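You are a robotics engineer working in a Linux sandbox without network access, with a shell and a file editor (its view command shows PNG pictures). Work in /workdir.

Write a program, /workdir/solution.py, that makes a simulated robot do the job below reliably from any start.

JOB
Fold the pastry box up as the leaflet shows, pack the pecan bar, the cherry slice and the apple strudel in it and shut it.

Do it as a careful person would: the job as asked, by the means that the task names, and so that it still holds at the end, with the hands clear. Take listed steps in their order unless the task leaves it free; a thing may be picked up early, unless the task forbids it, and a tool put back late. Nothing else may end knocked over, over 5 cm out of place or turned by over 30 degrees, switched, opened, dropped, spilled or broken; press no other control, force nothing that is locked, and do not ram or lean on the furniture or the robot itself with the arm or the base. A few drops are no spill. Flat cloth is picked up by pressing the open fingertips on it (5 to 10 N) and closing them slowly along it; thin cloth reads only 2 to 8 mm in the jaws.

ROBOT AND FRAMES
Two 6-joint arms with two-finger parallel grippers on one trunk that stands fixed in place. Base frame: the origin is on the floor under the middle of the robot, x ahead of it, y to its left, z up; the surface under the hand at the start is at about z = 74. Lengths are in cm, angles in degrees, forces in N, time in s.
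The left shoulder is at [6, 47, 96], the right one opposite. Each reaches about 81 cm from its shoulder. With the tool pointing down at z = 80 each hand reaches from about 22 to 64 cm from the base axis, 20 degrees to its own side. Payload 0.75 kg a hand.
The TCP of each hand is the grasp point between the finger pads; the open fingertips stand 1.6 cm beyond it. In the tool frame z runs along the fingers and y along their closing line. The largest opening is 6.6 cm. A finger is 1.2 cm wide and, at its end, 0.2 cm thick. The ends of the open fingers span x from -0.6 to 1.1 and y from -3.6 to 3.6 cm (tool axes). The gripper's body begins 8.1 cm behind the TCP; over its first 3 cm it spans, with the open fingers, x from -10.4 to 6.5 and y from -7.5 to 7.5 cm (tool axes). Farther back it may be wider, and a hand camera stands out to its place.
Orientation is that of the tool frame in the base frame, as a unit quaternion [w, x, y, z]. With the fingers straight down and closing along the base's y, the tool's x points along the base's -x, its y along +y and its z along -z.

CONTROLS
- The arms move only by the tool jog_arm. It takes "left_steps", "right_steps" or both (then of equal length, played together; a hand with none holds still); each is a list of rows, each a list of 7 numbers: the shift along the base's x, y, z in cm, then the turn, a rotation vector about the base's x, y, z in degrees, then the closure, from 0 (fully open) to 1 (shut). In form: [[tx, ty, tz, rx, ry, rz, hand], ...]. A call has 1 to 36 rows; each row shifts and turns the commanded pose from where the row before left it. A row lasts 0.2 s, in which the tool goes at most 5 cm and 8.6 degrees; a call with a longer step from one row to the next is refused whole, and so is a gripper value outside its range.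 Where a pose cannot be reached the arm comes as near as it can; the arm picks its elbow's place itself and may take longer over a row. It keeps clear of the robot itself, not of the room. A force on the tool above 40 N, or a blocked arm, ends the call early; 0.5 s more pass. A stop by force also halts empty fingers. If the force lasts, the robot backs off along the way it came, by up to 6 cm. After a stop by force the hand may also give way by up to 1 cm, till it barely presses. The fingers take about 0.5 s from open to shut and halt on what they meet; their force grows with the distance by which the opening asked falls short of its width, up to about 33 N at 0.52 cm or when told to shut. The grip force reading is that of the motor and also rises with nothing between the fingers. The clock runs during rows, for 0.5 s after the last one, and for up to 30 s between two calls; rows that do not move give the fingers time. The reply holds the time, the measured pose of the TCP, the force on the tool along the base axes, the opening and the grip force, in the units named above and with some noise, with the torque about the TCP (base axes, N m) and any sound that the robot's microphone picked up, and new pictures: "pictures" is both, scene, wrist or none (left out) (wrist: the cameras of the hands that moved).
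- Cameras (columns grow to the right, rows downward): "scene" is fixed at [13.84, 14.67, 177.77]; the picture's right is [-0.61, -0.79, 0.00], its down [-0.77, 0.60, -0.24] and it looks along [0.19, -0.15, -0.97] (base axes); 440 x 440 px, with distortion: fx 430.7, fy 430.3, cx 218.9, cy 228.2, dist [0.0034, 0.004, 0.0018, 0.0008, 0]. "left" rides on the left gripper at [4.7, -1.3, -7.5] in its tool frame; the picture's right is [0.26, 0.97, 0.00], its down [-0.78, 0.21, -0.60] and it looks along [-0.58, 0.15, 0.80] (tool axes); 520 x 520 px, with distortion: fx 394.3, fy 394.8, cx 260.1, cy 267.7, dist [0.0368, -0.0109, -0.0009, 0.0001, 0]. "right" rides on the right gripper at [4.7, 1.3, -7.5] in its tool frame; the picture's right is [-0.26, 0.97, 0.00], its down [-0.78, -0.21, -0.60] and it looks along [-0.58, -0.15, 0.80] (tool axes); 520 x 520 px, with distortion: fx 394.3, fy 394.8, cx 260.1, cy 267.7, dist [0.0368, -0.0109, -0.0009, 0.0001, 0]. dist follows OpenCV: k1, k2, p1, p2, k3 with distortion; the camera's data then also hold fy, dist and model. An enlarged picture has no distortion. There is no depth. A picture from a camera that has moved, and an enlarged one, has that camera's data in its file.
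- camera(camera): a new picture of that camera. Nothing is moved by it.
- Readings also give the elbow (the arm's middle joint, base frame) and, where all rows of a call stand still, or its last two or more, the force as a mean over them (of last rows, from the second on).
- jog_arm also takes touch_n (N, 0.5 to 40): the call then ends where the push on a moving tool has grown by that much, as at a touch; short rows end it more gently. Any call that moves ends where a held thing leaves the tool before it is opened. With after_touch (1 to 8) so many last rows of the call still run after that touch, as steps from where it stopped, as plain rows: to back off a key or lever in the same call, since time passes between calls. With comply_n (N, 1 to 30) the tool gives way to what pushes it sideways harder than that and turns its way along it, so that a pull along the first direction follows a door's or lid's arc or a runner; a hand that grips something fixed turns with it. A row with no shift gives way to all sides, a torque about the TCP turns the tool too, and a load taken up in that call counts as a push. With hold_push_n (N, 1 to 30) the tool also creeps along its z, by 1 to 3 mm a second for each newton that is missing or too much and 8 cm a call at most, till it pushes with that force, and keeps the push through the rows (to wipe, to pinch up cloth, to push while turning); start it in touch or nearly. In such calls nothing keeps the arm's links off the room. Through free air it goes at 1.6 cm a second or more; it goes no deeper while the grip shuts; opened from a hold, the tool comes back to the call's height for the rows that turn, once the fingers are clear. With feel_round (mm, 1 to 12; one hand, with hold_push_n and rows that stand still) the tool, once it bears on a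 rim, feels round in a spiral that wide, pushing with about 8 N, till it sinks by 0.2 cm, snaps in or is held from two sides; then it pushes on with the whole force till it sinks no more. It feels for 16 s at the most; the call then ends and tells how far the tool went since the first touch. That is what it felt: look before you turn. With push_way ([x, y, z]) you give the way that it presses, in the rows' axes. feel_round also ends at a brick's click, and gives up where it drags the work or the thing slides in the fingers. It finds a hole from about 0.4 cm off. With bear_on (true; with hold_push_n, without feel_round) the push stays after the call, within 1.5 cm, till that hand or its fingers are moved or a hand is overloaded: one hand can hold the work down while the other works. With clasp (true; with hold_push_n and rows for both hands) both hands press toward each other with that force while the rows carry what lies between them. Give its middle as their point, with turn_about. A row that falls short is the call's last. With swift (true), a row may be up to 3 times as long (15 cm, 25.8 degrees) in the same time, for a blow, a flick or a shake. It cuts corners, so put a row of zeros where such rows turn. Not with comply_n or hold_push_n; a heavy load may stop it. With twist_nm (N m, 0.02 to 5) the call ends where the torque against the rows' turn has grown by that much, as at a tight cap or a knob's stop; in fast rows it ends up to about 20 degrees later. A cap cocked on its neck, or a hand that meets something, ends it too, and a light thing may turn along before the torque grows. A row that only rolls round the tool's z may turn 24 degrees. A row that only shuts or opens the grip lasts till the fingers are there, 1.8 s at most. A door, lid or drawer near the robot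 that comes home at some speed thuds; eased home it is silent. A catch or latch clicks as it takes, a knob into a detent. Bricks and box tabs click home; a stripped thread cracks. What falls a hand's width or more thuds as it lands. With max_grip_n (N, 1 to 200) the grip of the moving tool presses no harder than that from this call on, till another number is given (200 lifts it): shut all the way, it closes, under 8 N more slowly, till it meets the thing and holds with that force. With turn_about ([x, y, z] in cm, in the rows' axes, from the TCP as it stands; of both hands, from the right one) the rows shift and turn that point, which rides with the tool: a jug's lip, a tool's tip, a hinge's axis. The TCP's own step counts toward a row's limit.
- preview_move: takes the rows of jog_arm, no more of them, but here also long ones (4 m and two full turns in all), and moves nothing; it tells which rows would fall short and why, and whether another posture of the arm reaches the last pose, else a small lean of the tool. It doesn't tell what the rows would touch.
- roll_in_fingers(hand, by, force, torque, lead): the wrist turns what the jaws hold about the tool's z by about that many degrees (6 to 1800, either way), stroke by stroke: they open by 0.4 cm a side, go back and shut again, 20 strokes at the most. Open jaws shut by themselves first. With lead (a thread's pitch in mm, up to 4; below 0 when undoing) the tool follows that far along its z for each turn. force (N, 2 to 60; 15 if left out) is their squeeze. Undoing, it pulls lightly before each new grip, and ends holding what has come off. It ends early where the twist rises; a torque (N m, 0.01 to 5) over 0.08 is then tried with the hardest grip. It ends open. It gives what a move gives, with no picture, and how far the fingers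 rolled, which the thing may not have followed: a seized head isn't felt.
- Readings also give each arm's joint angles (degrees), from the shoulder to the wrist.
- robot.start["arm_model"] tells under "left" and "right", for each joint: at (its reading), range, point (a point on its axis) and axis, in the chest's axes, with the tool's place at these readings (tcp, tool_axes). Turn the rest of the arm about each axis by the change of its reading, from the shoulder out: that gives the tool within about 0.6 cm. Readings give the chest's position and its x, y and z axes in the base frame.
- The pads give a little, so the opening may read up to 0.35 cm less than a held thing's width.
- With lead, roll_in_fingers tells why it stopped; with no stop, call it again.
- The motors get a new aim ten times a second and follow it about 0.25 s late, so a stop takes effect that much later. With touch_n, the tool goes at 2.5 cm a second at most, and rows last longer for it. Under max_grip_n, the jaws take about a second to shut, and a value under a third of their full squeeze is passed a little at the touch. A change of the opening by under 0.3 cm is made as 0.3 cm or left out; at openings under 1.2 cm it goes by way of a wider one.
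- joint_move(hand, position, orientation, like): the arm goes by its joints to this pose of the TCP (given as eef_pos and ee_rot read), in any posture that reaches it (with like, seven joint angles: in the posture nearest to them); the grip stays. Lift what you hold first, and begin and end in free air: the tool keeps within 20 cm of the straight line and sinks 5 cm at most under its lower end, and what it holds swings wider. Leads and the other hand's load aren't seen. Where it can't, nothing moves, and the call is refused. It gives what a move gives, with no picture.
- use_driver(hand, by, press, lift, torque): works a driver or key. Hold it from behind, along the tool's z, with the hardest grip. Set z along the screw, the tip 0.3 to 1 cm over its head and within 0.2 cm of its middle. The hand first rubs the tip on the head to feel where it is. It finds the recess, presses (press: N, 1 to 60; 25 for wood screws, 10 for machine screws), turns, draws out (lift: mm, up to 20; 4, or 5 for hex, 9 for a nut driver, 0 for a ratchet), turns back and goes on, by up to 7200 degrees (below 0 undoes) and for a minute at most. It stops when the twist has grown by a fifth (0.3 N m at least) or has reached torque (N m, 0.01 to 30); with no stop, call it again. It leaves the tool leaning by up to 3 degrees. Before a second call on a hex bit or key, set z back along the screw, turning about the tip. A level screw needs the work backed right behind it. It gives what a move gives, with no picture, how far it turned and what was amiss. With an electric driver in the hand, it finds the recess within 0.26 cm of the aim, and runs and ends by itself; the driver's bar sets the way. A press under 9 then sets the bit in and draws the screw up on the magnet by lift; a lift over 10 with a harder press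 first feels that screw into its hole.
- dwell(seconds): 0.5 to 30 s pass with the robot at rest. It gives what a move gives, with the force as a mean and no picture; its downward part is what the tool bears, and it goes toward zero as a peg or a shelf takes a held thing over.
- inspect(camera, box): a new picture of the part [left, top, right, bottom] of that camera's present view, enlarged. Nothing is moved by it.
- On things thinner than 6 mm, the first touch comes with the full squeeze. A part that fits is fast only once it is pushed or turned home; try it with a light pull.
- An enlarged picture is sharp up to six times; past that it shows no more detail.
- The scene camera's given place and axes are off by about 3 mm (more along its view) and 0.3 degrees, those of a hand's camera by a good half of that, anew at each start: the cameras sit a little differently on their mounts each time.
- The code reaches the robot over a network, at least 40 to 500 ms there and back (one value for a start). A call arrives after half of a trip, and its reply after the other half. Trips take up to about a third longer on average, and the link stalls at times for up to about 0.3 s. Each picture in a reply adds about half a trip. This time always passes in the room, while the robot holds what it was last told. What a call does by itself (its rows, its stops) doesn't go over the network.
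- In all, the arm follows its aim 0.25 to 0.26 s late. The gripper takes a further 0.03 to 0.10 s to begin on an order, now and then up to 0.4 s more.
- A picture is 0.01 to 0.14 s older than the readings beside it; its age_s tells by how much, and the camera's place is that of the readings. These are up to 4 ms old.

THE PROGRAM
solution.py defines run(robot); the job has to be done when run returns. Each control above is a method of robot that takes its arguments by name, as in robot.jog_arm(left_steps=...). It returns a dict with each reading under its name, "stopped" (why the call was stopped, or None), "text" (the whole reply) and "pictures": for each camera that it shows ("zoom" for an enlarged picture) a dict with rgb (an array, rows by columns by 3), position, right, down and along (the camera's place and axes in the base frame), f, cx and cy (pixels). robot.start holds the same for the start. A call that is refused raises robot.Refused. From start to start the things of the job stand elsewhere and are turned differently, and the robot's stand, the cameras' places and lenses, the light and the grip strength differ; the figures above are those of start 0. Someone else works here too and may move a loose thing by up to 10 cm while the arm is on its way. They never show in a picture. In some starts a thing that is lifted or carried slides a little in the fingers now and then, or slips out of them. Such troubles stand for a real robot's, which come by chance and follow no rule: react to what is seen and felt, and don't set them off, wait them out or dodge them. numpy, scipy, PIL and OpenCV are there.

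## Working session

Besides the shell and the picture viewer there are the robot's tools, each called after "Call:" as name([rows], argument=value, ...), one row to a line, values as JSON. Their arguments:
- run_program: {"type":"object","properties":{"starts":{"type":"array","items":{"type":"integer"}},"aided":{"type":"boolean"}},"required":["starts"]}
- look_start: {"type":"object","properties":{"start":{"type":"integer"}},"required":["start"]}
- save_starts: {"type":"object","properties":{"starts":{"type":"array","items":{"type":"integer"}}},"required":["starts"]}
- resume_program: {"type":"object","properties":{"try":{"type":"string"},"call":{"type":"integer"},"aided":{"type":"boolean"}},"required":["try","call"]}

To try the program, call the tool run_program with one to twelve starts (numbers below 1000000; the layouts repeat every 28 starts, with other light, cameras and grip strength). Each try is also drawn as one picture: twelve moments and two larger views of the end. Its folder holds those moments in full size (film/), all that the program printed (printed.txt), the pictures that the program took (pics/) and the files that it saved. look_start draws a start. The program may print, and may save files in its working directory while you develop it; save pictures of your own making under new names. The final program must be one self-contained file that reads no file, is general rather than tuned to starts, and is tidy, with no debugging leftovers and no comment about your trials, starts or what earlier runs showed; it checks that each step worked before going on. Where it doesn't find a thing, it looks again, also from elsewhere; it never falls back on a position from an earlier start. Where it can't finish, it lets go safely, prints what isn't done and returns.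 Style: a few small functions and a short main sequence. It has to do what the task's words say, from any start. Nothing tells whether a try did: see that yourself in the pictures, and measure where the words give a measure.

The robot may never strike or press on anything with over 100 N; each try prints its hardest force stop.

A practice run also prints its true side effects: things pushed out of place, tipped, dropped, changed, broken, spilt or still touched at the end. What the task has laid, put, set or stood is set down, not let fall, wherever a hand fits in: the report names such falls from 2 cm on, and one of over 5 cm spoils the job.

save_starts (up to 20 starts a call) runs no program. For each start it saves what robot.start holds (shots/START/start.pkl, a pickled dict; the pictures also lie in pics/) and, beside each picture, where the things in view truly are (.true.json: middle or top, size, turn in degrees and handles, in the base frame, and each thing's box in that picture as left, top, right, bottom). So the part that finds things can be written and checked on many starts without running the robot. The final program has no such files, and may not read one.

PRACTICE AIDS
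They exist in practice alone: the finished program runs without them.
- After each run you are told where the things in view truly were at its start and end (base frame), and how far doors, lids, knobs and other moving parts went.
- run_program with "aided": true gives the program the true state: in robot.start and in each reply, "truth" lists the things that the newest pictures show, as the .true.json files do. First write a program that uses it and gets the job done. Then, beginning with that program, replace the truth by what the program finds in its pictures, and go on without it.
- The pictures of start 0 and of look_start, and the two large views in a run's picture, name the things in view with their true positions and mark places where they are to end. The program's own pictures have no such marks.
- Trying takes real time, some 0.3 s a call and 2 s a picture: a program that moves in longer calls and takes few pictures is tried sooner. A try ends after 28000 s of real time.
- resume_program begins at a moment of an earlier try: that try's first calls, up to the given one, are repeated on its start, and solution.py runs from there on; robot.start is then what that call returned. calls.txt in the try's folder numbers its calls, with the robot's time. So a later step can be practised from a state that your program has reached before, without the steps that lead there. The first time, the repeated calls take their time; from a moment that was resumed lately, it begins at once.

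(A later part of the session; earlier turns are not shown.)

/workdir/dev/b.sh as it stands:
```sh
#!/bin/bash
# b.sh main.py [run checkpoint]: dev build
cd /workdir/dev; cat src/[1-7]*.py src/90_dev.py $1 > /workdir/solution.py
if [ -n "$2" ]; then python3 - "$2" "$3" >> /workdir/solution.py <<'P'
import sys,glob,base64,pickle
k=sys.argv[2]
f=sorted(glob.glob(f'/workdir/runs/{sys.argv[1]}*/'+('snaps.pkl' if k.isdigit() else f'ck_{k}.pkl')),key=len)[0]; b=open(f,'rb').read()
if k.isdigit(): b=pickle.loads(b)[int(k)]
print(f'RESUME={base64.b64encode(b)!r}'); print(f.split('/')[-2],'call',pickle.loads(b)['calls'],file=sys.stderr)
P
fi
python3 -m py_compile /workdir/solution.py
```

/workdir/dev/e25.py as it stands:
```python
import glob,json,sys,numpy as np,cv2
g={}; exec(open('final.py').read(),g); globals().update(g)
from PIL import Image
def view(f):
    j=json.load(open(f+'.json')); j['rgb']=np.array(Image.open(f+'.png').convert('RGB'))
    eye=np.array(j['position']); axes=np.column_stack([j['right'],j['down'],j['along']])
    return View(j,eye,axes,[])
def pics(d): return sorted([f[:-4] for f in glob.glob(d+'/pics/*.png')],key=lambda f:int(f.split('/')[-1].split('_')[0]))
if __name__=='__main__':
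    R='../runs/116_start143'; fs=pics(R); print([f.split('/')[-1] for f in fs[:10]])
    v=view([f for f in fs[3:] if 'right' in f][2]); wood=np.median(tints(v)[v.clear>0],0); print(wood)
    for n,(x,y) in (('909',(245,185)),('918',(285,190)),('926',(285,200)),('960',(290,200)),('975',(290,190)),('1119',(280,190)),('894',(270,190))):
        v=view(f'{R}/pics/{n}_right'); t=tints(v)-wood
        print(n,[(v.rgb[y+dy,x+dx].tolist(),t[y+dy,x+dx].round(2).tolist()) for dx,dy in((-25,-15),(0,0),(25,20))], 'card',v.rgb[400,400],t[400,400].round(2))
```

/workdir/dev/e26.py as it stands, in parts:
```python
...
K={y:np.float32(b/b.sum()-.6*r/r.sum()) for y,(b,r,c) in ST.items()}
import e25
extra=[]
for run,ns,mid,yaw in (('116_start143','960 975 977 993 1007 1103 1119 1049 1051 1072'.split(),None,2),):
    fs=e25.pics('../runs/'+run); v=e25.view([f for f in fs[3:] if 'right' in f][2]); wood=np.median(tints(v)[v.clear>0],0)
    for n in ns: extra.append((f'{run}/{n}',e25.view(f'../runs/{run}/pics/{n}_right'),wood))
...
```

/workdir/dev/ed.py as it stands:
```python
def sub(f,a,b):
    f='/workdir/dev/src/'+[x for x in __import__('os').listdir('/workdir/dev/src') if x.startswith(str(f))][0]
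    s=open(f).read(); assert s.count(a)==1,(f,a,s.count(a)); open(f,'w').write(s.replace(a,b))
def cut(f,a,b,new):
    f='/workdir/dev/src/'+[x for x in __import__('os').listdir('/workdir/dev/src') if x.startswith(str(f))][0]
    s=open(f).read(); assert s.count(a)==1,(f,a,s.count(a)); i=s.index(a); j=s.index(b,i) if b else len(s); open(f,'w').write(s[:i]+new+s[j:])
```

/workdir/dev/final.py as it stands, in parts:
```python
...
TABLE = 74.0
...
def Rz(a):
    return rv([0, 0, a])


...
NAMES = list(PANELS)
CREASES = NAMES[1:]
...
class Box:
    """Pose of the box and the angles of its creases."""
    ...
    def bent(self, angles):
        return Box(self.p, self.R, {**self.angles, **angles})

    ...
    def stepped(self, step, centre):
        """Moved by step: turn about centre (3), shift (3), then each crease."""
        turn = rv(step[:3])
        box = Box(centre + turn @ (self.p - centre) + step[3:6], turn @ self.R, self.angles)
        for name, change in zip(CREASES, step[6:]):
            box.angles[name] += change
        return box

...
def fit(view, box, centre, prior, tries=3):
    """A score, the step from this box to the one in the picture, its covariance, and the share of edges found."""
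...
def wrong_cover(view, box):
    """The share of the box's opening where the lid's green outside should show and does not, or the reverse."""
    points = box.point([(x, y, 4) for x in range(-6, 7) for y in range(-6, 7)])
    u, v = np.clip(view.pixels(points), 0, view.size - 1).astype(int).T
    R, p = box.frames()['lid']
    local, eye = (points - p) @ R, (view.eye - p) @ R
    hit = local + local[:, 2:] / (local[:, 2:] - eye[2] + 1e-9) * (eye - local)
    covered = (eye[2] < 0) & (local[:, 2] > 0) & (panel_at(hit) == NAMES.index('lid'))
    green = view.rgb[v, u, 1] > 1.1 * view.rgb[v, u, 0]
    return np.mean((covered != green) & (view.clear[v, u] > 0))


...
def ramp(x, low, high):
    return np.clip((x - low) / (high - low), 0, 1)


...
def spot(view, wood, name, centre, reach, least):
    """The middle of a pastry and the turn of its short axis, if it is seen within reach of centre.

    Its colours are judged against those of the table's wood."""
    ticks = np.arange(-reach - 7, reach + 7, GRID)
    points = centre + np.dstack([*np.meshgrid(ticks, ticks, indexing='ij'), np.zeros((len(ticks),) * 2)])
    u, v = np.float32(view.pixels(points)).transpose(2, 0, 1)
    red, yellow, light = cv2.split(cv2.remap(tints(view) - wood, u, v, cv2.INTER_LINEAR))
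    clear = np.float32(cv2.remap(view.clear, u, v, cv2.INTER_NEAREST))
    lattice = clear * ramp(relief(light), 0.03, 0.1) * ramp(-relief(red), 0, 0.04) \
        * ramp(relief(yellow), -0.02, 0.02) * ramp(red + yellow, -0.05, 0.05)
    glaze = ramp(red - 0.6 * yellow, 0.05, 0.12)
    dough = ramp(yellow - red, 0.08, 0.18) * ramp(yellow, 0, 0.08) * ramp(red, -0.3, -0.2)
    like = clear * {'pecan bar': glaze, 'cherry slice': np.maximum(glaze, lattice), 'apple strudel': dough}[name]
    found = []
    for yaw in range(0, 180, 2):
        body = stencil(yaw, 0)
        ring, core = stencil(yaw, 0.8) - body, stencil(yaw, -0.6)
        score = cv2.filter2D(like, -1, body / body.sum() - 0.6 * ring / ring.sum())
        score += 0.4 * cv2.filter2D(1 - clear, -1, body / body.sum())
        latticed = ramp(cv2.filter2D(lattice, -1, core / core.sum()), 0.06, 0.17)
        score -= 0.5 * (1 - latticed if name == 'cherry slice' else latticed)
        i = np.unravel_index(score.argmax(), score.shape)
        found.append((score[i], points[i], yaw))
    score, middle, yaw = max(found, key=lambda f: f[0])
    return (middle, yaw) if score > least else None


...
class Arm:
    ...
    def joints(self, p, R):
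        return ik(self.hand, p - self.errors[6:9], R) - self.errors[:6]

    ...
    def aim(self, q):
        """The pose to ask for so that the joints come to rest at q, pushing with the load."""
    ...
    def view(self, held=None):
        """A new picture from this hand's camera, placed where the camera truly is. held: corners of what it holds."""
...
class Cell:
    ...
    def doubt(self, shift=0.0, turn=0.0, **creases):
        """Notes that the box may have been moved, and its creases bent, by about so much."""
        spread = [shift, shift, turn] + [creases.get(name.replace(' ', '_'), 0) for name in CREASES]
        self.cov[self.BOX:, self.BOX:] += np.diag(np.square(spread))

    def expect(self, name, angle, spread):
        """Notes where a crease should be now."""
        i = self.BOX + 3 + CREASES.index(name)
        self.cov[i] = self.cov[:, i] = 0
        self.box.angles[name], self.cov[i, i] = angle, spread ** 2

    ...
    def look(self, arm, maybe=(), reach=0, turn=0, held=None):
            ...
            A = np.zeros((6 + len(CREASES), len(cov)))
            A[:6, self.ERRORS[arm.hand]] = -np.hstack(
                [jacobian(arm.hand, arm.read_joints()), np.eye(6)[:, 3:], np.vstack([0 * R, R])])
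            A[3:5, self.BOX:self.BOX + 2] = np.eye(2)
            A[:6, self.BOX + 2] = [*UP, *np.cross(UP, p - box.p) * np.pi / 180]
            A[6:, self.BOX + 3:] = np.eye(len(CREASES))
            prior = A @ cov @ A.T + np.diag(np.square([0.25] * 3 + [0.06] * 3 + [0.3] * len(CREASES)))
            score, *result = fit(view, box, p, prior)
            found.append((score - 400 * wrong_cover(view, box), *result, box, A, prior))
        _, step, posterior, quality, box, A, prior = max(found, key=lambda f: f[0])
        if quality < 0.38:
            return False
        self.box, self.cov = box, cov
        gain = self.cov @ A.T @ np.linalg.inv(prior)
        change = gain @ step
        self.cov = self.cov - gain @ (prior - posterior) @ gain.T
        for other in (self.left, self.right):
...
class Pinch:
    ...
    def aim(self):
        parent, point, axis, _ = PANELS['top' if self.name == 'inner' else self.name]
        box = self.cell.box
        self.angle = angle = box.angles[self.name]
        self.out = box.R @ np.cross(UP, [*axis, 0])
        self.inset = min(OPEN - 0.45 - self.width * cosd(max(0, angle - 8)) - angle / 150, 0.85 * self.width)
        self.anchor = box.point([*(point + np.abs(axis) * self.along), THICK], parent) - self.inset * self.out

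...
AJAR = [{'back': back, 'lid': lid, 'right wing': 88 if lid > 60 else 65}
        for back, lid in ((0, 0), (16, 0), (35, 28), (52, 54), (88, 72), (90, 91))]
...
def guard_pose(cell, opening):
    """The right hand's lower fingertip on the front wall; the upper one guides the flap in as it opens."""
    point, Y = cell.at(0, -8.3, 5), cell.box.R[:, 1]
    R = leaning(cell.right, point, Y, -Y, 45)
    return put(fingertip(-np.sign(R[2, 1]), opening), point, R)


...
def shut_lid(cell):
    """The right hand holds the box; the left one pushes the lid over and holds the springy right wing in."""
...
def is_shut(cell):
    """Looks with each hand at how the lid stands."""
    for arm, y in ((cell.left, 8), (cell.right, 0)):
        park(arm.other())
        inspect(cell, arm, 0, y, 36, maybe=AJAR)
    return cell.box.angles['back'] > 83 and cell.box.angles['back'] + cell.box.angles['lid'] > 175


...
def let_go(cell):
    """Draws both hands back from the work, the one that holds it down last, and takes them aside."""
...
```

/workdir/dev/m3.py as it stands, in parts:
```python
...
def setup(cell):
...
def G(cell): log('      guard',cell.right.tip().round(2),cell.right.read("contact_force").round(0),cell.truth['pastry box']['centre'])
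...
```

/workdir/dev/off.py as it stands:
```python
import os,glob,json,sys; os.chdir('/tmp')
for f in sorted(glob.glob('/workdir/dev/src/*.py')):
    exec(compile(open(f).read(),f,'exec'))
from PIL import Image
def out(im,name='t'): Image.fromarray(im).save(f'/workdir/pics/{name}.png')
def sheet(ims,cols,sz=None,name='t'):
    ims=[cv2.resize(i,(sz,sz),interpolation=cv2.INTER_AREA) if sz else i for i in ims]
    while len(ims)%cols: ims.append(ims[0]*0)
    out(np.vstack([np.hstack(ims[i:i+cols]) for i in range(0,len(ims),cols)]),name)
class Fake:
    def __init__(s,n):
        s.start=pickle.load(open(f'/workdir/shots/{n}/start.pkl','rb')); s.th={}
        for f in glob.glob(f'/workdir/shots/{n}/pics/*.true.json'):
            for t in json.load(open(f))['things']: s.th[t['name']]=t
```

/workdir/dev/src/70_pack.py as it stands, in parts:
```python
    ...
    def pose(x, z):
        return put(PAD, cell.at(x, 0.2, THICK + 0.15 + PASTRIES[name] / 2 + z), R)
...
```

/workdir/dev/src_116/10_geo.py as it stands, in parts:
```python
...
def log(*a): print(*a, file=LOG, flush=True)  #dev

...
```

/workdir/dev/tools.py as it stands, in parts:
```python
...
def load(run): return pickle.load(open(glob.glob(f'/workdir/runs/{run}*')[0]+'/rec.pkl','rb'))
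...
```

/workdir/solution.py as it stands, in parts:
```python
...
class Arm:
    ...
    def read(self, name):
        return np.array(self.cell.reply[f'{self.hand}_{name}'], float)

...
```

```bash
cd /workdir/dev; sed -i "s#open('final.py')#open('/workdir/dev/final.py')#" e25.py; sed -i "s#'\.\./runs/#'/workdir/runs/#g; s#^import e25#sys.path.insert(0,'/workdir/dev'); import e25#" e26.py; (time (python3 e26.py 0 & python3 e26.py 1; wait)) 2>&1 | tail -20; python3 - <<'E'
import pickle,numpy as np
R=sum((pickle.load(open(f'/workdir/dev/e26_{p}.pkl','rb')) for p in(0,1)),[]); print(len(R))
for k in('old','a','b','c'):
  for inbox in(0,1):
    t=np.array([r[k] for r in R if r['vis']>.85 and r['inbox']==inbox and r['down']<-.8]); f=np.array([r[k][1] for r in R])
    print(k,inbox,len(t),'true',np.percentile(t[:,0],[0,3,10,50]).round(2),'false',np.percentile(f,[50,90,97,100]).round(2),'err',np.abs(t[:,2:]).max(0).round(1))
E
```

```text
116_start143/960 {'old': (0.41, [30.8, -0.2]), 'a': (0.71, [36.8, 4.0]), 'b': (0.66, [36.8, 4.0]), 'c': (0.71, [36.8, 4.0])}
116_start143/975 {'old': (0.42, [30.8, -0.2]), 'a': (0.71, [36.8, 4.0]), 'b': (0.64, [36.8, 4.0]), 'c': (0.71, [36.8, 4.0])}
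116_start143/977 {'old': (0.42, [30.8, -0.2]), 'a': (0.72, [36.8, 4.0]), 'b': (0.68, [36.8, 4.0]), 'c': (0.72, [36.8, 4.0])}
116_start143/993 {'old': (0.41, [30.8, -0.2]), 'a': (0.71, [36.8, 4.0]), 'b': (0.66, [36.8, 4.0]), 'c': (0.71, [36.8, 4.0])}
116_start143/1007 {'old': (0.43, [30.8, -0.5]), 'a': (0.73, [36.8, 4.2]), 'b': (0.7, [36.8, 4.2]), 'c': (0.73, [36.8, 4.2])}
116_start143/1103 {'old': (0.72, [37.0, 3.5]), 'a': (0.79, [37.0, 3.8]), 'b': (0.75, [37.0, 3.8]), 'c': (0.78, [37.0, 3.8])}
116_start143/1119 {'old': (0.56, [37.0, 3.2]), 'a': (0.66, [37.2, 4.2]), 'b': (0.55, [37.2, 4.2]), 'c': (0.65, [37.2, 4.2])}
116_start143/1049 {'old': (0.7, [37.8, 3.5]), 'a': (0.8, [37.8, 3.8]), 'b': (0.8, [37.8, 3.8]), 'c': (0.8, [37.8, 3.8])}
116_start143/1051 {'old': (0.42, [32.0, -0.2]), 'a': (0.78, [37.5, 4.0]), 'b': (0.75, [37.5, 4.0]), 'c': (0.78, [37.5, 4.0])}
116_start143/1072 {'old': (0.75, [37.5, 3.8]), 'a': (0.82, [37.5, 3.8]), 'b': (0.82, [37.5, 3.8]), 'c': (0.82, [37.5, 3.8])}

real	0m39.588s
user	1m14.042s
sys	0m0.907s
173
old 0 77 true [0.76 0.79 0.81 0.89] false [0.41 0.47 0.5  0.68] err [1.1 1.1]
old 1 26 true [0.63 0.63 0.63 0.74] false [0.41 0.47 0.5  0.68] err [0.7 0.9]
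a 0 77 true [0.76 0.79 0.81 0.89] false [0.41 0.47 0.5  0.68] err [1.1 1.1]
a 1 26 true [0.63 0.63 0.65 0.74] false [0.41 0.47 0.5  0.68] err [0.7 0.9]
b 0 77 true [0.76 0.79 0.81 0.89] false [0.41 0.47 0.5  0.68] err [1.1 1.1]
b 1 26 true [0.63 0.66 0.67 0.74] false [0.41 0.47 0.5  0.68] err [0.7 0.9]
c 0 77 true [0.76 0.79 0.81 0.89] false [0.41 0.47 0.5  0.68] err [1.1 1.1]
c 1 26 true [0.63 0.63 0.65 0.74] false [0.41 0.47 0.5  0.68] err [0.7 0.9]
```

```bash
cd /workdir/dev; python3 - <<'E'
from ed import *
sub(25,"""    like = clear * {'pecan bar': glaze, 'cherry slice': np.maximum(glaze, lattice), 'apple strudel': dough}[name]
""","""    glare = ramp(light, 0.65, 0.8) * ramp(yellow - red, 0.1, 0.2)
    like = clear * np.max({'pecan bar': [glaze], 'cherry slice': [glaze, lattice], 'apple strudel': [dough, glare]}[name], 0)
""")
E
python3 fin.py /workdir/dev/final.py; cat > e27.py <<'E'
from e25 import *
END={136:(42.3,2.4,0),137:(40.3,2.1,2),138:(40.7,3.5,3),139:(40.2,2.8,9),140:(40.9,3.2,-2),141:(41.6,2.8,-3),142:(41.2,3,1),143:(43.4,2.2,2),144:(43.1,.4,-5),145:(41.9,2.6,1),146:(42.6,2.8,-5),147:(40.8,3,-4)}
A={n:0. for n in NAMES}; A.update({n:89.6 for n in CREASES if n not in('back','lid')}); A.update({'top':87,'inner':92,'left back ear':94,'right back ear':94,'left wing':86,'right wing':65,'flap':91})
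def one(n):
    fs=pics(f'/workdir/runs/116_start{n}'); x,y,yaw=END[n]; out=[]
    for f in (fs[-5],fs[-4],fs[-2],fs[-1]) if n not in(138,140) else fs[-2:]:
        v=view(f); shut=f in fs[-2:] and n!=138
        b0=Box([x,y,TABLE],Rz(yaw),{**A,**AJAR[-1 if shut else 0]})
        prior=np.diag(np.square([3,3,4,1.5,1.5,.7]+[.5]*len(CREASES)))
        s,step,cov,q=fit(v,b0,v.eye,prior); b=b0.stepped(step,v.eye)
        out.append(f"{'S' if shut else 'O'} q{q:.2f} "+','.join(f'{100*wrong_cover(v,b.bent(a)):.0f}' for a in AJAR))
    return n,out
from multiprocessing import Pool
with Pool(2) as p:
    for r in p.imap(one,END): print(*r,flush=True)
E
time python3 e27.py; time python3 dry.py 0 1 3 4 7 12 13 19 26
```

```text
undefined []
unused []
dev words []
1724 lines; longest 129
136 ['O q0.53 0,0,0,56,56,56', 'O q0.26 67,67,67,45,33,33', 'S q0.46 61,61,61,43,39,39', 'S q0.44 85,85,85,85,21,15']
137 ['O q0.46 5,5,5,44,95,95', 'O q0.45 0,0,0,0,92,100', 'S q0.41 76,76,76,56,24,24', 'S q0.50 89,89,89,89,11,11']
138 ['O q0.49 4,4,4,43,96,96', 'O q0.40 0,0,0,0,92,100']
139 ['O q0.34 6,6,6,60,94,94', 'O q0.38 0,0,0,0,92,100', 'S q0.41 76,76,76,56,24,24', 'S q0.51 86,86,86,86,14,14']
140 ['S q0.38 74,74,74,48,26,26', 'S q0.47 93,93,93,93,15,7']
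141 ['O q0.48 5,5,5,43,95,95', 'O q0.39 0,0,0,0,92,100', 'S q0.38 62,62,62,50,38,38', 'S q0.49 76,76,76,76,29,24']
142 ['O q0.50 5,5,5,43,95,95', 'O q0.48 0,0,0,0,92,100', 'S q0.38 73,73,73,53,27,27', 'S q0.49 87,87,87,87,13,13']
143 ['O q0.51 5,5,5,51,95,95', 'O q0.44 0,0,0,0,92,100', 'S q0.38 63,63,63,40,37,37', 'S q0.54 86,86,86,86,14,14']
144 ['O q0.47 6,6,6,52,94,94', 'O q0.44 0,0,0,0,92,100', 'S q0.36 73,73,73,44,27,27', 'S q0.45 84,84,84,84,21,16']
145 ['O q0.47 5,5,5,51,95,95', 'O q0.45 0,0,0,0,92,100', 'S q0.38 76,76,76,57,24,24', 'S q0.45 91,91,91,91,9,9']
146 ['O q0.53 5,5,5,43,95,95', 'O q0.45 0,0,0,0,92,100', 'S q0.38 72,72,72,43,28,28', 'S q0.42 79,79,79,79,28,21']
147 ['O q0.43 0,0,0,0,92,100', 'O q0.51 2,2,2,64,94,94', 'S q0.41 53,53,53,39,47,47', 'S q0.42 88,88,88,88,16,12']
0 (39,14.5,-11|5.5) (39,10.0,0|7.6) (41,4.0,0|4.3)  
1 (39,16.0,-11|3.7) (39,10.0,0|5.2) (41,4.5,-1|2.7)  
3 (39,14.5,-11|17.5) (39,10.0,0|17.7) (41,4.0,0|13.8)  
4 (39,14.5,-11|11.6) (39,10.0,0|14.5) (41,4.0,0|11.5)  
7 (39,14.5,-11|7.1) (39,10.0,0|12.0) (41,4.0,0|8.3)  
12 (39,19.5,-11|1.6) (39,11.0,0|0.7) (41,9.0,-10|2.4) lee:survey=3.9 lee:creaseright wing=3.7 lee:fold_earinner=5.0 tray:lift_front=0.5 lee:take_pastry=3.3 lee:lay_pastry=2.9 
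13 (39,19.5,-11|1.8) (39,11.5,0|0.8) (41,9.0,-10|2.3) lee:creaseright wing=3.7 lee:fold_earinner=5.0 
19 (39,20.5,-11|0.7) (39,12.0,0|0.2) (41,9.5,-11|2.3) lee:creaseright wing=2.8 lee:fold_earinner=3.4 tray:lift_front=-0.2 
26 (39,14.5,-11|11.0) (39,10.0,0|12.2) (41,4.0,0|9.8)  
real	0m17.740s
user	0m34.299s
sys	0m0.305s

real	0m13.979s
user	0m13.953s
sys	0m0.115s
```

```bash
cd /workdir/dev; python3 - <<'E'
from ed import *
sub(20,'''    """The share of the box's opening where the lid's green outside should show and does not, or the reverse."""''','''    """Whether the lid's green outside is missing where it should cover the box's opening, or the reverse."""''')
sub(20,"(view.clear[v, u] > 0))\n","(view.clear[v, u] > 0)) > 0.6\n")
sub(30,"score - 400 * wrong_cover","score - 300 * wrong_cover")
E
sed -i '/^def main/,$d' m3.py; cat >> m3.py <<'E'
def main(cell):
    setup(cell); arm=cell.left; guard=cell.right
    # the right arm's errors, as far as they matter here: its fingertip is on the wall
    p,R=guard_pose(cell,0); guard.errors[6:9]+=p-[0,0,.2]-guard.pose()[0]; guard.q=guard.joints(p,guard.pose()[1]); guard.sent=guard.aim(guard.q)
    G(cell)
    try:
        shut_lid(cell)
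        cell.doubt(0.5, 2)
        for name in ('back', 'lid', 'flap', 'left wing', 'right wing'): cell.expect(name, 90, 5)
        log('shut',is_shut(cell))
    except Trouble as e: log('TROUBLE',e); let_go(cell)
E
./b.sh m3.py
```

```text
(no output)
```

Call:
resume_program(try="116_start140", call=819, aided=true)

```text
start 140: the program ran to its end; ended at 1531 s after 66 calls; force stops 0; side effects: none; picture: runs/119_start140/film.png
truly, at the start (base frame, cm): pastry box middle [35.0, 13.6, 74.1], turned 14.0 degrees; pecan bar middle [49.4, -17.7, 75.6], turned -166.0 degrees; pastry box inside top [35.0, 13.8, 74.3], turned 14.0 degrees; cherry slice middle [42.3, -19.5, 75.5], turned -166.0 degrees; apple strudel middle [35.1, -21.3, 75.8], turned -168.0 degrees; pastry box left side middle [24.7, 11.0, 74.1], turned to 0.0 degrees (shut 90.0, open 0.0); pastry box front wall middle [37.7, 2.8, 74.1], turned to -0.0 degrees (shut 90.0, open 0.0); pastry box wall top middle [38.4, 0.3, 74.1], turned to -0.0 degrees (shut 90.0, open 0.0); pastry box right side middle [45.4, 16.2, 74.1], turned to 0.0 degrees (shut 90.0, open 0.0); pastry box left front ear middle [27.5, -0.1, 74.1], turned to -0.0 degrees (shut 90.0, open 0.0); pastry box back wall middle [32.3, 24.4, 74.1], turned to -0.0 degrees (shut 90.0, open 0.0); pastry box inner wall middle [39.0, -2.2, 74.1], turned to -0.0 degrees (shut 90.0, open 0.0); pastry box left back ear middle [22.0, 21.8, 74.1], turned to 0.0 degrees (shut 90.0, open 0.0); baking tray middle [42.3, -19.5, 74.5], turned -166.0 degrees; pastry box right front ear middle [48.1, 5.1, 74.1], turned to -0.0 degrees (shut 90.0, open 0.0); pastry box right back ear middle [42.6, 27.0, 74.1], turned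 to 0.0 degrees (shut 90.0, open 0.0)
truly, at the end (base frame, cm): pastry box middle [40.8, 2.6, 74.1], turned 2.0 degrees; pastry box inside top [40.8, 2.7, 74.3], turned 2.0 degrees; pastry box wall top middle [41.0, -6.0, 78.7], turned to 85.7 degrees (shut 90.0, open 0.0); pastry box left front ear middle [35.5, -6.2, 76.4], turned to 89.6 degrees (shut 90.0, open 0.0); pastry box lid middle [40.8, 3.0, 78.3], turned to 91.6 degrees (shut 90.0, open 0.0); pastry box inner wall middle [41.0, -5.6, 76.5], turned to 93.4 degrees (shut 90.0, open 0.0); pastry box front wall middle [41.0, -6.4, 76.4], turned to 89.4 degrees (shut 90.0, open 0.0); pastry box lid flap middle [41.0, -5.2, 76.2], turned to 91.8 degrees (shut 90.0, open 0.0); pastry box left lid wing middle [32.7, 2.6, 76.6], turned to 87.6 degrees (shut 90.0, open 0.0); pastry box left side middle [32.4, 2.3, 76.4], turned to 89.5 degrees (shut 90.0, open 0.0); pastry box right lid wing middle [48.8, 3.0, 76.6], turned to 87.6 degrees (shut 90.0, open 0.0); pastry box right side middle [49.2, 2.8, 76.4], turned to 89.5 degrees (shut 90.0, open 0.0); pastry box back wall middle [40.5, 11.5, 76.4], turned to 90.7 degrees (shut 90.0, open 0.0); baking tray middle [42.3, -19.5, 74.5], turned -166.0 degrees; box leaflet middle [70.8, 4.8, 87.3], turned -86.0 degrees
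truly, parts that move: pastry box left side turns from 90 (shut) to 0 (open) degrees: 0 at the start, 0 to 89.5 on the way, 89.5 at the end; pastry box front wall turns from 90 (shut) to 0 (open) degrees: -0 at the start, -0 to 90.1 on the way, 89.4 at the end; pastry box wall top turns from 90 (shut) to 0 (open) degrees: -0 at the start, -0 to 85.7 on the way, 85.7 at the end; pastry box right side turns from 90 (shut) to 0 (open) degrees: 0 at the start, 0 to 89.5 on the way, 89.5 at the end; pastry box left front ear turns from 90 (shut) to 0 (open) degrees: -0 at the start, -0 to 89.6 on the way, 89.6 at the end; pastry box back wall turns from 90 (shut) to 0 (open) degrees: -0 at the start, -0 to 90.8 on the way, 90.7 at the end; pastry box inner wall turns from 90 (shut) to 0 (open) degrees: -0 at the start, -0 to 93.8 on the way, 93.4 at the end; pastry box left back ear turns from 90 (shut) to 0 (open) degrees: 0 at the start, 0 to 93.8 on the way, 93.8 at the end
```

```bash
cd /workdir/dev; cut -c1-190 ../runs/119_start140/log.txt | tail -n +4
```

```text
      guard [-0.01 -8.35  4.76] [ 1.  2. 12.] [40.9, 2.7, 74.1]
9l -4.5,23.3,27.4 e0.0,-0.0,0.1 F6,-4,-0 w6.59/0  front=89.4 top=85.2 inner=93.8 flap=91.8 left=89.1 LBE=93.1 LW=85.2 right=88.9 RFE=89.6 RBE=92.5 @40.9,2.7,1 
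 10   look3 q=0.57 197 [197, 197, 197, 197] step [-0.1  0.   0.  -0.  -0.   0. ] err [-0.   0.   0.2] LFE=90±1 RW=65±1
   guard [-0.01 -8.35  4.76] edge -0.0
11l -7.5,22.5,11.0 e0.9,0.1,3.4 F7,-1,-2 w6.59/0   
12l -8.0,22.6,7.5 e0.0,0.2,-0.1 F2,1,4 w6.59/0   
13l -8.2,22.6,7.4 e-0.1,0.2,-0.2 F1,0,2 w3.61/0   
14l -8.1,22.5,1.7 e0.0,0.1,-0.1 F-4,1,4 w3.61/0   
15l -8.0,22.3,1.9 e0.1,-0.0,0.1 F0,0,-6 w3.61/0   
16l -8.0,22.4,1.9 e0.1,-0.0,0.1 F4,-2,-6 w3.61/0   
17l -8.2,22.5,1.7 e-0.2,0.1,-0.1 F3,1,3 w3.61/0   
18l -8.0,22.4,1.9 e0.1,-0.0,0.1 F-1,0,-7 w3.61/0   
19l -7.9,22.3,2.0 e0.2,-0.1,0.2 F-0,0,-0 w0.27/6  LW=84.9 
20l -8.0,9.5,13.5 e0.1,0.3,-0.2 F-4,11,-0 w0.27/6  back=72.8 lid=7.4 z74.2 tilt1 
21l -8.0,9.5,13.5 e0.1,0.3,-0.2 F-3,6,-1 w3.96/0  back=16.6 lid=-2.9 
22l -8.0,9.5,13.5 e0.1,0.3,-0.2 F-4,6,-1 w3.96/0   
23l -8.3,9.1,17.3 e-0.2,-0.1,-0.4 F2,-2,-5 w3.96/0   
==== raised call 23 t=1445.7 front=89.4 top=85.2 inner=93.8 back=16.6 lid=-2.9 flap=91.8 left=89.1 LBE=93.1 LW=85.1 right=89.0 RFE=89.6 RBE=92.5 @40.9,2.7,1
24l -4.7,23.3,27.2 e-0.2,-0.1,-0.1 F10,-7,1 w3.96/0   
25l -4.8,23.3,27.2 e-0.3,-0.0,-0.1 F7,-6,1 w6.57/0   
 26   look4 q=0.60 203 [203, 203, 203, 195] step [-0.1 -0.1  0.1 -0.1  0.1  0. ] err [-0.1  0.1  0.3] lid=-2±2(-3) LFE=90±1 RW=65±1
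   guard [ 0.03 -8.42  4.74] edge 5.2
27l 7.0,36.3,27.2 e-0.0,0.0,-0.4 F9,3,-1 w6.57/0  RW=67.8 
28l 7.0,36.3,17.3 e-0.1,-0.1,0.1 F2,1,2 w6.57/0   
29l 7.0,36.2,17.2 e-0.1,-0.1,-0.0 F2,1,3 w6.57/0   
30l 7.1,33.4,2.2 e0.0,0.0,0.0 F-5,-1,4 w6.57/0   
31l 7.0,27.6,1.9 e-0.1,-0.0,-0.1 F3,1,0 w6.57/0   
32l 7.1,26.3,6.5 e-0.0,0.1,-0.1 F8,0,-6 w6.57/0   
33l 7.0,23.7,9.5 e-0.1,0.1,-0.1 F6,0,-5 w6.57/0  back=37.2 
34l 7.1,20.3,11.7 e0.0,-0.0,0.0 F1,1,-5 w6.57/0  lid=3.5 
35l 7.1,16.3,12.7 e-0.0,0.1,0.1 F1,-0,-6 w6.57/0  lid=5.1 
36l 7.2,12.7,13.1 e0.0,0.1,0.1 F-7,4,2 w6.57/0  back=71.7 lid=7.2 
37l 7.3,11.2,9.5 e0.2,0.3,0.2 F-6,5,2 w6.57/0  back=76.7 
38l 7.4,10.4,8.1 e0.3,0.4,0.2 F-8,5,4 w6.57/0  back=81.1 
39l 7.3,9.1,8.2 e0.2,0.3,0.2 F-5,4,2 w6.57/0  back=89.8 
40l 7.7,8.2,8.7 e0.6,0.7,0.2 F-6,6,2 w6.57/0  back=90.7 lid=15.5 
41l 6.4,6.3,9.1 e0.7,0.4,0.4 F-9,8,1 w5.10/2  lid=16.2 RW=96.4 
42l 6.5,5.5,8.6 e0.8,0.7,0.3 F-9,9,4 w5.12/2  lid=26.6 RW=95.5 
43l 6.4,5.4,8.5 e0.9,0.7,0.3 F13,-1,2 w5.12/2  lid=27.4 RW=96.0 
44l 6.0,5.3,8.2 e0.5,0.5,-0.1 F18,-4,-0 w5.11/1  front=90.0 lid=31.3 RW=102.7 
45l 6.1,4.7,7.7 e0.3,0.7,-0.2 F-11,12,4 w5.18/4  lid=39.1 RBE=94.1 RW=98.9 
46l 6.6,4.0,7.5 e0.7,0.8,0.0 F-3,6,4 w5.11/2  lid=49.8 LW=85.9 RBE=96.1 RW=85.7 
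47l 6.8,3.3,7.3 e0.4,0.6,-0.3 F13,-5,-2 w5.84/0  lid=59.9 LW=86.7 RW=86.6 
48l 6.3,2.2,7.6 e-0.0,0.2,-0.2 F9,-6,-3 w4.93/0  lid=66.8 
49l 5.1,0.6,7.5 e0.3,0.3,0.1 F5,-2,0 w2.37/0  lid=71.9 
50r -0.1,-8.2,5.1 e-0.1,-0.3,-0.4 F4,2,10 w1.05/0  front=89.4 top=85.7 lid=71.2 flap=104.7 
51l 4.7,-0.6,6.8 e0.8,0.6,0.3 F-5,8,5 w0.50/0  lid=78.0 flap=114.5 
52r -0.1,-8.1,5.2 e-0.1,-0.3,-0.3 F0,-2,-3 w1.18/0  inner=93.4 lid=78.5 flap=118.1 RBE=93.8 
53r -0.1,-9.2,6.7 e-0.1,0.2,-0.3 F7,7,-6 w1.25/0  lid=78.9 flap=95.8 
54l 3.7,-3.0,4.6 e-0.2,0.1,-0.6 F-6,6,7 w0.20/0  lid=91.6 flap=91.9 left=89.5 LW=87.6 right=89.5 RW=87.6 
55r 0.1,-15.8,13.2 e0.1,0.1,-0.2 F9,4,-6 w1.25/0   
56l 3.7,-3.1,4.7 e-0.1,-0.1,-0.4 F-1,1,0 w0.20/0   
57l 3.8,-3.3,19.1 e-0.1,-0.2,-0.0 F1,-2,-5 w0.20/0   
59r -12.1,-36.6,26.4 e-0.0,-0.0,0.1 F7,3,2 w1.25/0   
60l -3.8,12.0,27.1 e0.0,-0.1,-0.2 F3,-3,-3 w0.20/0  LBE=93.8 
61l -3.8,12.1,27.4 e-0.0,-0.0,0.1 F5,-5,1 w6.55/0   
 62   look5 q=0.54 118 [118, 102, 87, 85] step [ 0.   0.1  0.6 -0.2 -0.3 -0. ] err [-0.1 -0.1 -0.1] back=87±1(91) lid=94±1(92) flap=90±5(92) LFE=90±1 LW=90±5(88) RW=90±5(88)
63l -10.1,31.9,26.5 e0.0,0.0,0.1 F6,-4,3 w6.55/0   
64r -6.5,-8.7,25.7 e-0.1,-0.1,0.1 F-8,-11,-5 w1.25/0   
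65r -6.5,-8.7,25.7 e-0.0,-0.1,0.1 F-4,-6,-3 w6.55/0   
 66   look6 q=0.57 214 [49, 207, 205, 214] step [-0.1 -0.9 -0.8  1.1 -0.4 -0.2] err [-0.  -0.2 -0. ] back=89±1(91) flap=95±1(92) LW=94±1(88) RW=88±5(88)
shut True
==== end call 66 t 1530.8 front=89.4 top=85.7 inner=93.4 back=90.7 lid=91.6 flap=91.8 left=89.5 LFE=89.6 LBE=93.8 LW=87.6 right=89.5 RFE=89.6 RBE=93.7 RW=87.6 @40.8,2.6,2
```

```bash
cd /workdir/dev && python3 fin.py && cp /workdir/solution.py final_120.py && rm -rf src_120 && cp -r src src_120 && wc -l /workdir/solution.py && python3 -c "import ast;ast.parse(open('/workdir/solution.py').read())" && ls /workdir/runs | tail -5
```

```text
undefined []
unused []
dev words []
1724 lines; longest 129
1724 /workdir/solution.py
116_start146
116_start147
117_start140
118_start140
119_start140
```

Call:
run_program(starts=[148,149,150,151,152,153,154,155,156,157,158,159])

```text
start 148: the program ran to its end; ended at 1544 s after 879 calls; force stops 0; side effects: none; picture: runs/120_start148/film.png
truly, at the start (base frame, cm): pastry box middle [46.2, 12.1, 74.1], turned 19.0 degrees; pecan bar middle [39.7, -28.5, 75.6], turned 127.0 degrees; pastry box inside top [46.1, 12.3, 74.3], turned 19.0 degrees; cherry slice middle [35.2, -22.7, 75.5], turned 127.0 degrees; apple strudel middle [30.6, -16.8, 75.8], turned 125.0 degrees; baking tray middle [35.2, -22.7, 74.5], turned 128.0 degrees; pastry box left side middle [36.1, 8.7, 74.1], turned to 0.0 degrees (shut 90.0, open 0.0); pastry box left back ear middle [32.5, 19.2, 74.1], turned to 0.0 degrees (shut 90.0, open 0.0); pastry box left front ear middle [39.8, -2.1, 74.1], turned to -0.0 degrees (shut 90.0, open 0.0); pastry box inner wall middle [51.5, -3.3, 74.1], turned to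 -0.0 degrees (shut 90.0, open 0.0); pastry box back wall middle [42.5, 22.7, 74.1], turned to -0.0 degrees (shut 90.0, open 0.0); pastry box left lid wing middle [29.8, 29.9, 74.1], turned to 0.0 degrees (shut 90.0, open 0.0); pastry box wall top middle [50.7, -0.9, 74.1], turned to -0.0 degrees (shut 90.0, open 0.0); pastry box front wall middle [49.8, 1.6, 74.1], turned to -0.0 degrees (shut 90.0, open 0.0); pastry box lid middle [39.1, 32.8, 74.1], turned to 0.0 degrees (shut 90.0, open 0.0); pastry box right side middle [56.3, 15.6, 74.1], turned to 0.0 degrees (shut 90.0, open 0.0)
truly, at the end (base frame, cm): pastry box middle [42.3, 1.7, 74.1], turned -1.0 degrees; pastry box inside top [42.3, 1.9, 74.3], turned -1.0 degrees; baking tray middle [35.2, -22.7, 74.5], turned 128.0 degrees; pastry box back wall middle [42.4, 10.6, 76.4], turned to 90.8 degrees (shut 90.0, open 0.0); pastry box wall top middle [42.2, -6.9, 78.7], turned to 86.2 degrees (shut 90.0, open 0.0); pastry box front wall middle [42.2, -7.2, 76.4], turned to 89.4 degrees (shut 90.0, open 0.0); pastry box inner wall middle [42.2, -6.5, 76.5], turned to 92.9 degrees (shut 90.0, open 0.0); pastry box left lid wing middle [34.3, 2.1, 76.6], turned to 87.6 degrees (shut 90.0, open 0.0); pastry box left side middle [33.9, 1.9, 76.4], turned to 89.7 degrees (shut 90.0, open 0.0); pastry box lid middle [42.3, 2.2, 78.3], turned to 91.4 degrees (shut 90.0, open 0.0)
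truly, parts that move: pastry box left side turns from 90 (shut) to 0 (open) degrees: 0 at the start, 0 to 135.1 on the way, 89.7 at the end; pastry box left back ear turns from 90 (shut) to 0 (open) degrees: 0 at the start, -1.4 to 172 on the way, 98.9 at the end; pastry box left front ear turns from 90 (shut) to 0 (open) degrees: -0 at the start, -1.4 to 172 on the way, 89.6 at the end; pastry box inner wall turns from 90 (shut) to 0 (open) degrees: -0 at the start, -0 to 123.9 on the way, 92.9 at the end; pastry box back wall turns from 90 (shut) to 0 (open) degrees: -0 at the start, -1.4 to 91.2 on the way, 90.8 at the end; pastry box left lid wing turns from 90 (shut) to 0 (open) degrees: 0 at the start, 0 to 156.4 on the way, 87.6 at the end; pastry box wall top turns from 90 (shut) to 0 (open) degrees: -0 at the start, -0 to 87.7 on the way, 86.2 at the end; pastry box front wall turns from 90 (shut) to 0 (open) degrees: -0 at the start, -0.1 to 93.6 on the way, 89.4 at the end
The box is folded, packed and shut.

start 149: the program ran to its end; ended at 1825 s after 908 calls; force stops 0; side effects: none; picture: runs/120_start149/film.png
truly, at the start (base frame, cm): pastry box middle [30.5, 15.8, 74.1], turned -11.0 degrees; pecan bar middle [39.5, -21.5, 75.6], turned -47.0 degrees; pastry box inside top [30.5, 16.0, 74.3], turned -11.0 degrees; cherry slice middle [44.6, -26.9, 75.5], turned -47.0 degrees; apple strudel middle [49.7, -32.2, 75.8], turned -49.0 degrees; pastry box right side middle [41.0, 13.8, 74.1], turned to 0.0 degrees (shut 90.0, open 0.0); pastry box front wall middle [28.4, 4.9, 74.1], turned to -0.0 degrees (shut 90.0, open 0.0); pastry box right front ear middle [38.8, 2.6, 74.1], turned to -0.0 degrees (shut 90.0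, open 0.0); pastry box wall top middle [27.9, 2.3, 74.1], turned to -0.0 degrees (shut 90.0, open 0.0); pastry box inner wall middle [27.4, -0.2, 74.1], turned to -0.0 degrees (shut 90.0, open 0.0); baking tray middle [44.6, -26.9, 74.5], turned -46.0 degrees; pastry box left side middle [20.0, 17.8, 74.1], turned to 0.0 degrees (shut 90.0, open 0.0); pastry box back wall middle [32.6, 26.8, 74.1], turned to -0.0 degrees (shut 90.0, open 0.0); pastry box right back ear middle [43.0, 24.8, 74.1], turned to 0.0 degrees (shut 90.0, open 0.0); pastry box left front ear middle [17.9, 6.6, 74.1], turned to -0.0 degrees (shut 90.0, open 0.0); pastry box left back ear middle [22.1, 28.8, 74.1], turned to 0.0 degrees (shut 90.0, open 0.0)
truly, at the end (base frame, cm): pastry box inside top [40.3, 2.0, 74.3], turned 6.0 degrees; baking tray middle [44.6, -26.9, 74.5], turned -46.0 degrees; pastry box back wall middle [39.4, 10.6, 76.4], turned to 90.6 degrees (shut 90.0, open 0.0); pastry box wall top middle [41.3, -6.8, 78.7], turned to 87.8 degrees (shut 90.0, open 0.0); pastry box front wall middle [41.3, -7.1, 76.4], turned to 89.4 degrees (shut 90.0, open 0.0); pastry box inner wall middle [41.3, -6.4, 76.5], turned to 91.3 degrees (shut 90.0, open 0.0); pastry box lid flap middle [41.2, -5.9, 76.2], turned to 93.4 degrees (shut 90.0, open 0.0); pastry box lid middle [40.3, 2.2, 78.3], turned to 91.6 degrees (shut 90.0, open 0.0); pastry box left lid wing middle [32.4, 1.1, 76.6], turned to 87.6 degrees (shut 90.0, open 0.0); pastry box left side middle [32.0, 0.9, 76.4], turned to 89.5 degrees (shut 90.0, open 0.0); pastry box right lid wing middle [48.3, 2.9, 76.6], turned to 87.6 degrees (shut 90.0, open 0.0); pastry box right side middle [48.7, 2.7, 76.4], turned to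 89.5 degrees (shut 90.0, open 0.0)
truly, parts that move: pastry box right side turns from 90 (shut) to 0 (open) degrees: 0 at the start, 0 to 135.6 on the way, 89.5 at the end; pastry box front wall turns from 90 (shut) to 0 (open) degrees: -0 at the start, -0.1 to 93.4 on the way, 89.4 at the end; pastry box right front ear turns from 90 (shut) to 0 (open) degrees: -0 at the start, -2.5 to 172 on the way, 89.6 at the end; pastry box wall top turns from 90 (shut) to 0 (open) degrees: -0 at the start, -0 to 88.1 on the way, 87.8 at the end; pastry box inner wall turns from 90 (shut) to 0 (open) degrees: -0 at the start, -0 to 122.4 on the way, 91.3 at the end; pastry box left side turns from 90 (shut) to 0 (open) degrees: 0 at the start, 0 to 126.8 on the way, 89.5 at the end; pastry box back wall turns from 90 (shut) to 0 (open) degrees: -0 at the start, -1.5 to 90.9 on the way, 90.6 at the end; pastry box right back ear turns from 90 (shut) to 0 (open) degrees: 0 at the start, -2.5 to 172 on the way, 93.7 at the end
The box is folded, packed and shut.

start 150: the program ran to its end; ended at 1700 s after 965 calls; force stops 0; side effects: none; picture: runs/120_start150/film.png
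truly, at the start (base frame, cm): pastry box middle [43.9, -1.4, 74.1], turned -16.0 degrees; pecan bar middle [35.3, -30.3, 75.6], turned -25.0 degrees; pastry box inside top [43.9, -1.2, 74.3], turned -16.0 degrees; cherry slice middle [42.1, -33.3, 75.5], turned -25.0 degrees; apple strudel middle [48.8, -36.3, 75.8], turned -27.0 degrees; pastry box left side middle [33.6, 1.6, 74.1], turned to 0.0 degrees (shut 90.0, open 0.0); pastry box left front ear middle [30.4, -9.3, 74.1], turned to -0.0 degrees (shut 90.0, open 0.0); pastry box left back ear middle [36.8, 12.3, 74.1], turned to 0.0 degrees (shut 90.0, open 0.0); baking tray middle [42.1, -33.3, 74.5], turned -24.0 degrees; pastry box front wall middle [40.7, -12.1, 74.1], turned to -0.0 degrees (shut 90.0, open 0.0); pastry box wall top middle [40.0, -14.6, 74.1], turned to -0.0 degrees (shut 90.0, open 0.0); pastry box inner wall middle [39.2, -17.0, 74.1], turned to -0.0 degrees (shut 90.0, open 0.0); pastry box back wall middle [47.0, 9.3, 74.1], turned to -0.0 degrees (shut 90.0, open 0.0); pastry box right side middle [54.1, -4.4, 74.1], turned to 0.0 degrees (shut 90.0, open 0.0); pastry box right front ear middle [50.8, -15.4, 74.1], turned to -0.0 degrees (shut 90.0, open 0.0); pastry box left lid wing middle [40.8, 22.6, 74.1], turned to 0.0 degrees (shut 90.0, open 0.0)
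truly, at the end (base frame, cm): pastry box inside top [41.2, 1.8, 74.3], turned 1.0 degrees; baking tray middle [42.1, -33.3, 74.5], turned -24.0 degrees; pastry box back wall middle [41.1, 10.5, 76.4], turned to 90.7 degrees (shut 90.0, open 0.0); pastry box wall top middle [41.4, -6.9, 78.7], turned to 86.1 degrees (shut 90.0, open 0.0); pastry box front wall middle [41.4, -7.3, 76.4], turned to 89.4 degrees (shut 90.0, open 0.0); pastry box inner wall middle [41.4, -6.6, 76.5], turned to 93.0 degrees (shut 90.0, open 0.0); pastry box lid flap middle [41.4, -6.2, 76.2], turned to 90.9 degrees (shut 90.0, open 0.0); pastry box left lid wing middle [33.2, 1.8, 76.6], turned to 87.6 degrees (shut 90.0, open 0.0); pastry box lid middle [41.2, 2.1, 78.3], turned to 91.5 degrees (shut 90.0, open 0.0); pastry box left side middle [32.8, 1.5, 76.4], turned to 89.6 degrees (shut 90.0, open 0.0); pastry box right lid wing middle [49.3, 2.0, 76.6], turned to 87.6 degrees (shut 90.0, open 0.0)
truly, parts that move: pastry box left side turns from 90 (shut) to 0 (open) degrees: 0 at the start, 0 to 132.2 on the way, 89.6 at the end; pastry box left front ear turns from 90 (shut) to 0 (open) degrees: -0 at the start, -0 to 172 on the way, 89.6 at the end; pastry box left back ear turns from 90 (shut) to 0 (open) degrees: 0 at the start, 0 to 172 on the way, 95.8 at the end; pastry box front wall turns from 90 (shut) to 0 (open) degrees: -0 at the start, -0.1 to 90.6 on the way, 89.4 at the end; pastry box wall top turns from 90 (shut) to 0 (open) degrees: -0 at the start, -0 to 86.7 on the way, 86.1 at the end; pastry box inner wall turns from 90 (shut) to 0 (open) degrees: -0 at the start, -0.1 to 123 on the way, 93 at the end; pastry box back wall turns from 90 (shut) to 0 (open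) degrees: -0 at the start, -1.5 to 90.8 on the way, 90.7 at the end; pastry box right side turns from 90 (shut) to 0 (open) degrees: 0 at the start, 0 to 136.4 on the way, 89.6 at the end
The box is folded, packed and shut.

start 151: the program ran to its end; ended at 1785 s after 933 calls; force stops 0; side effects: none; picture: runs/120_start151/film.png
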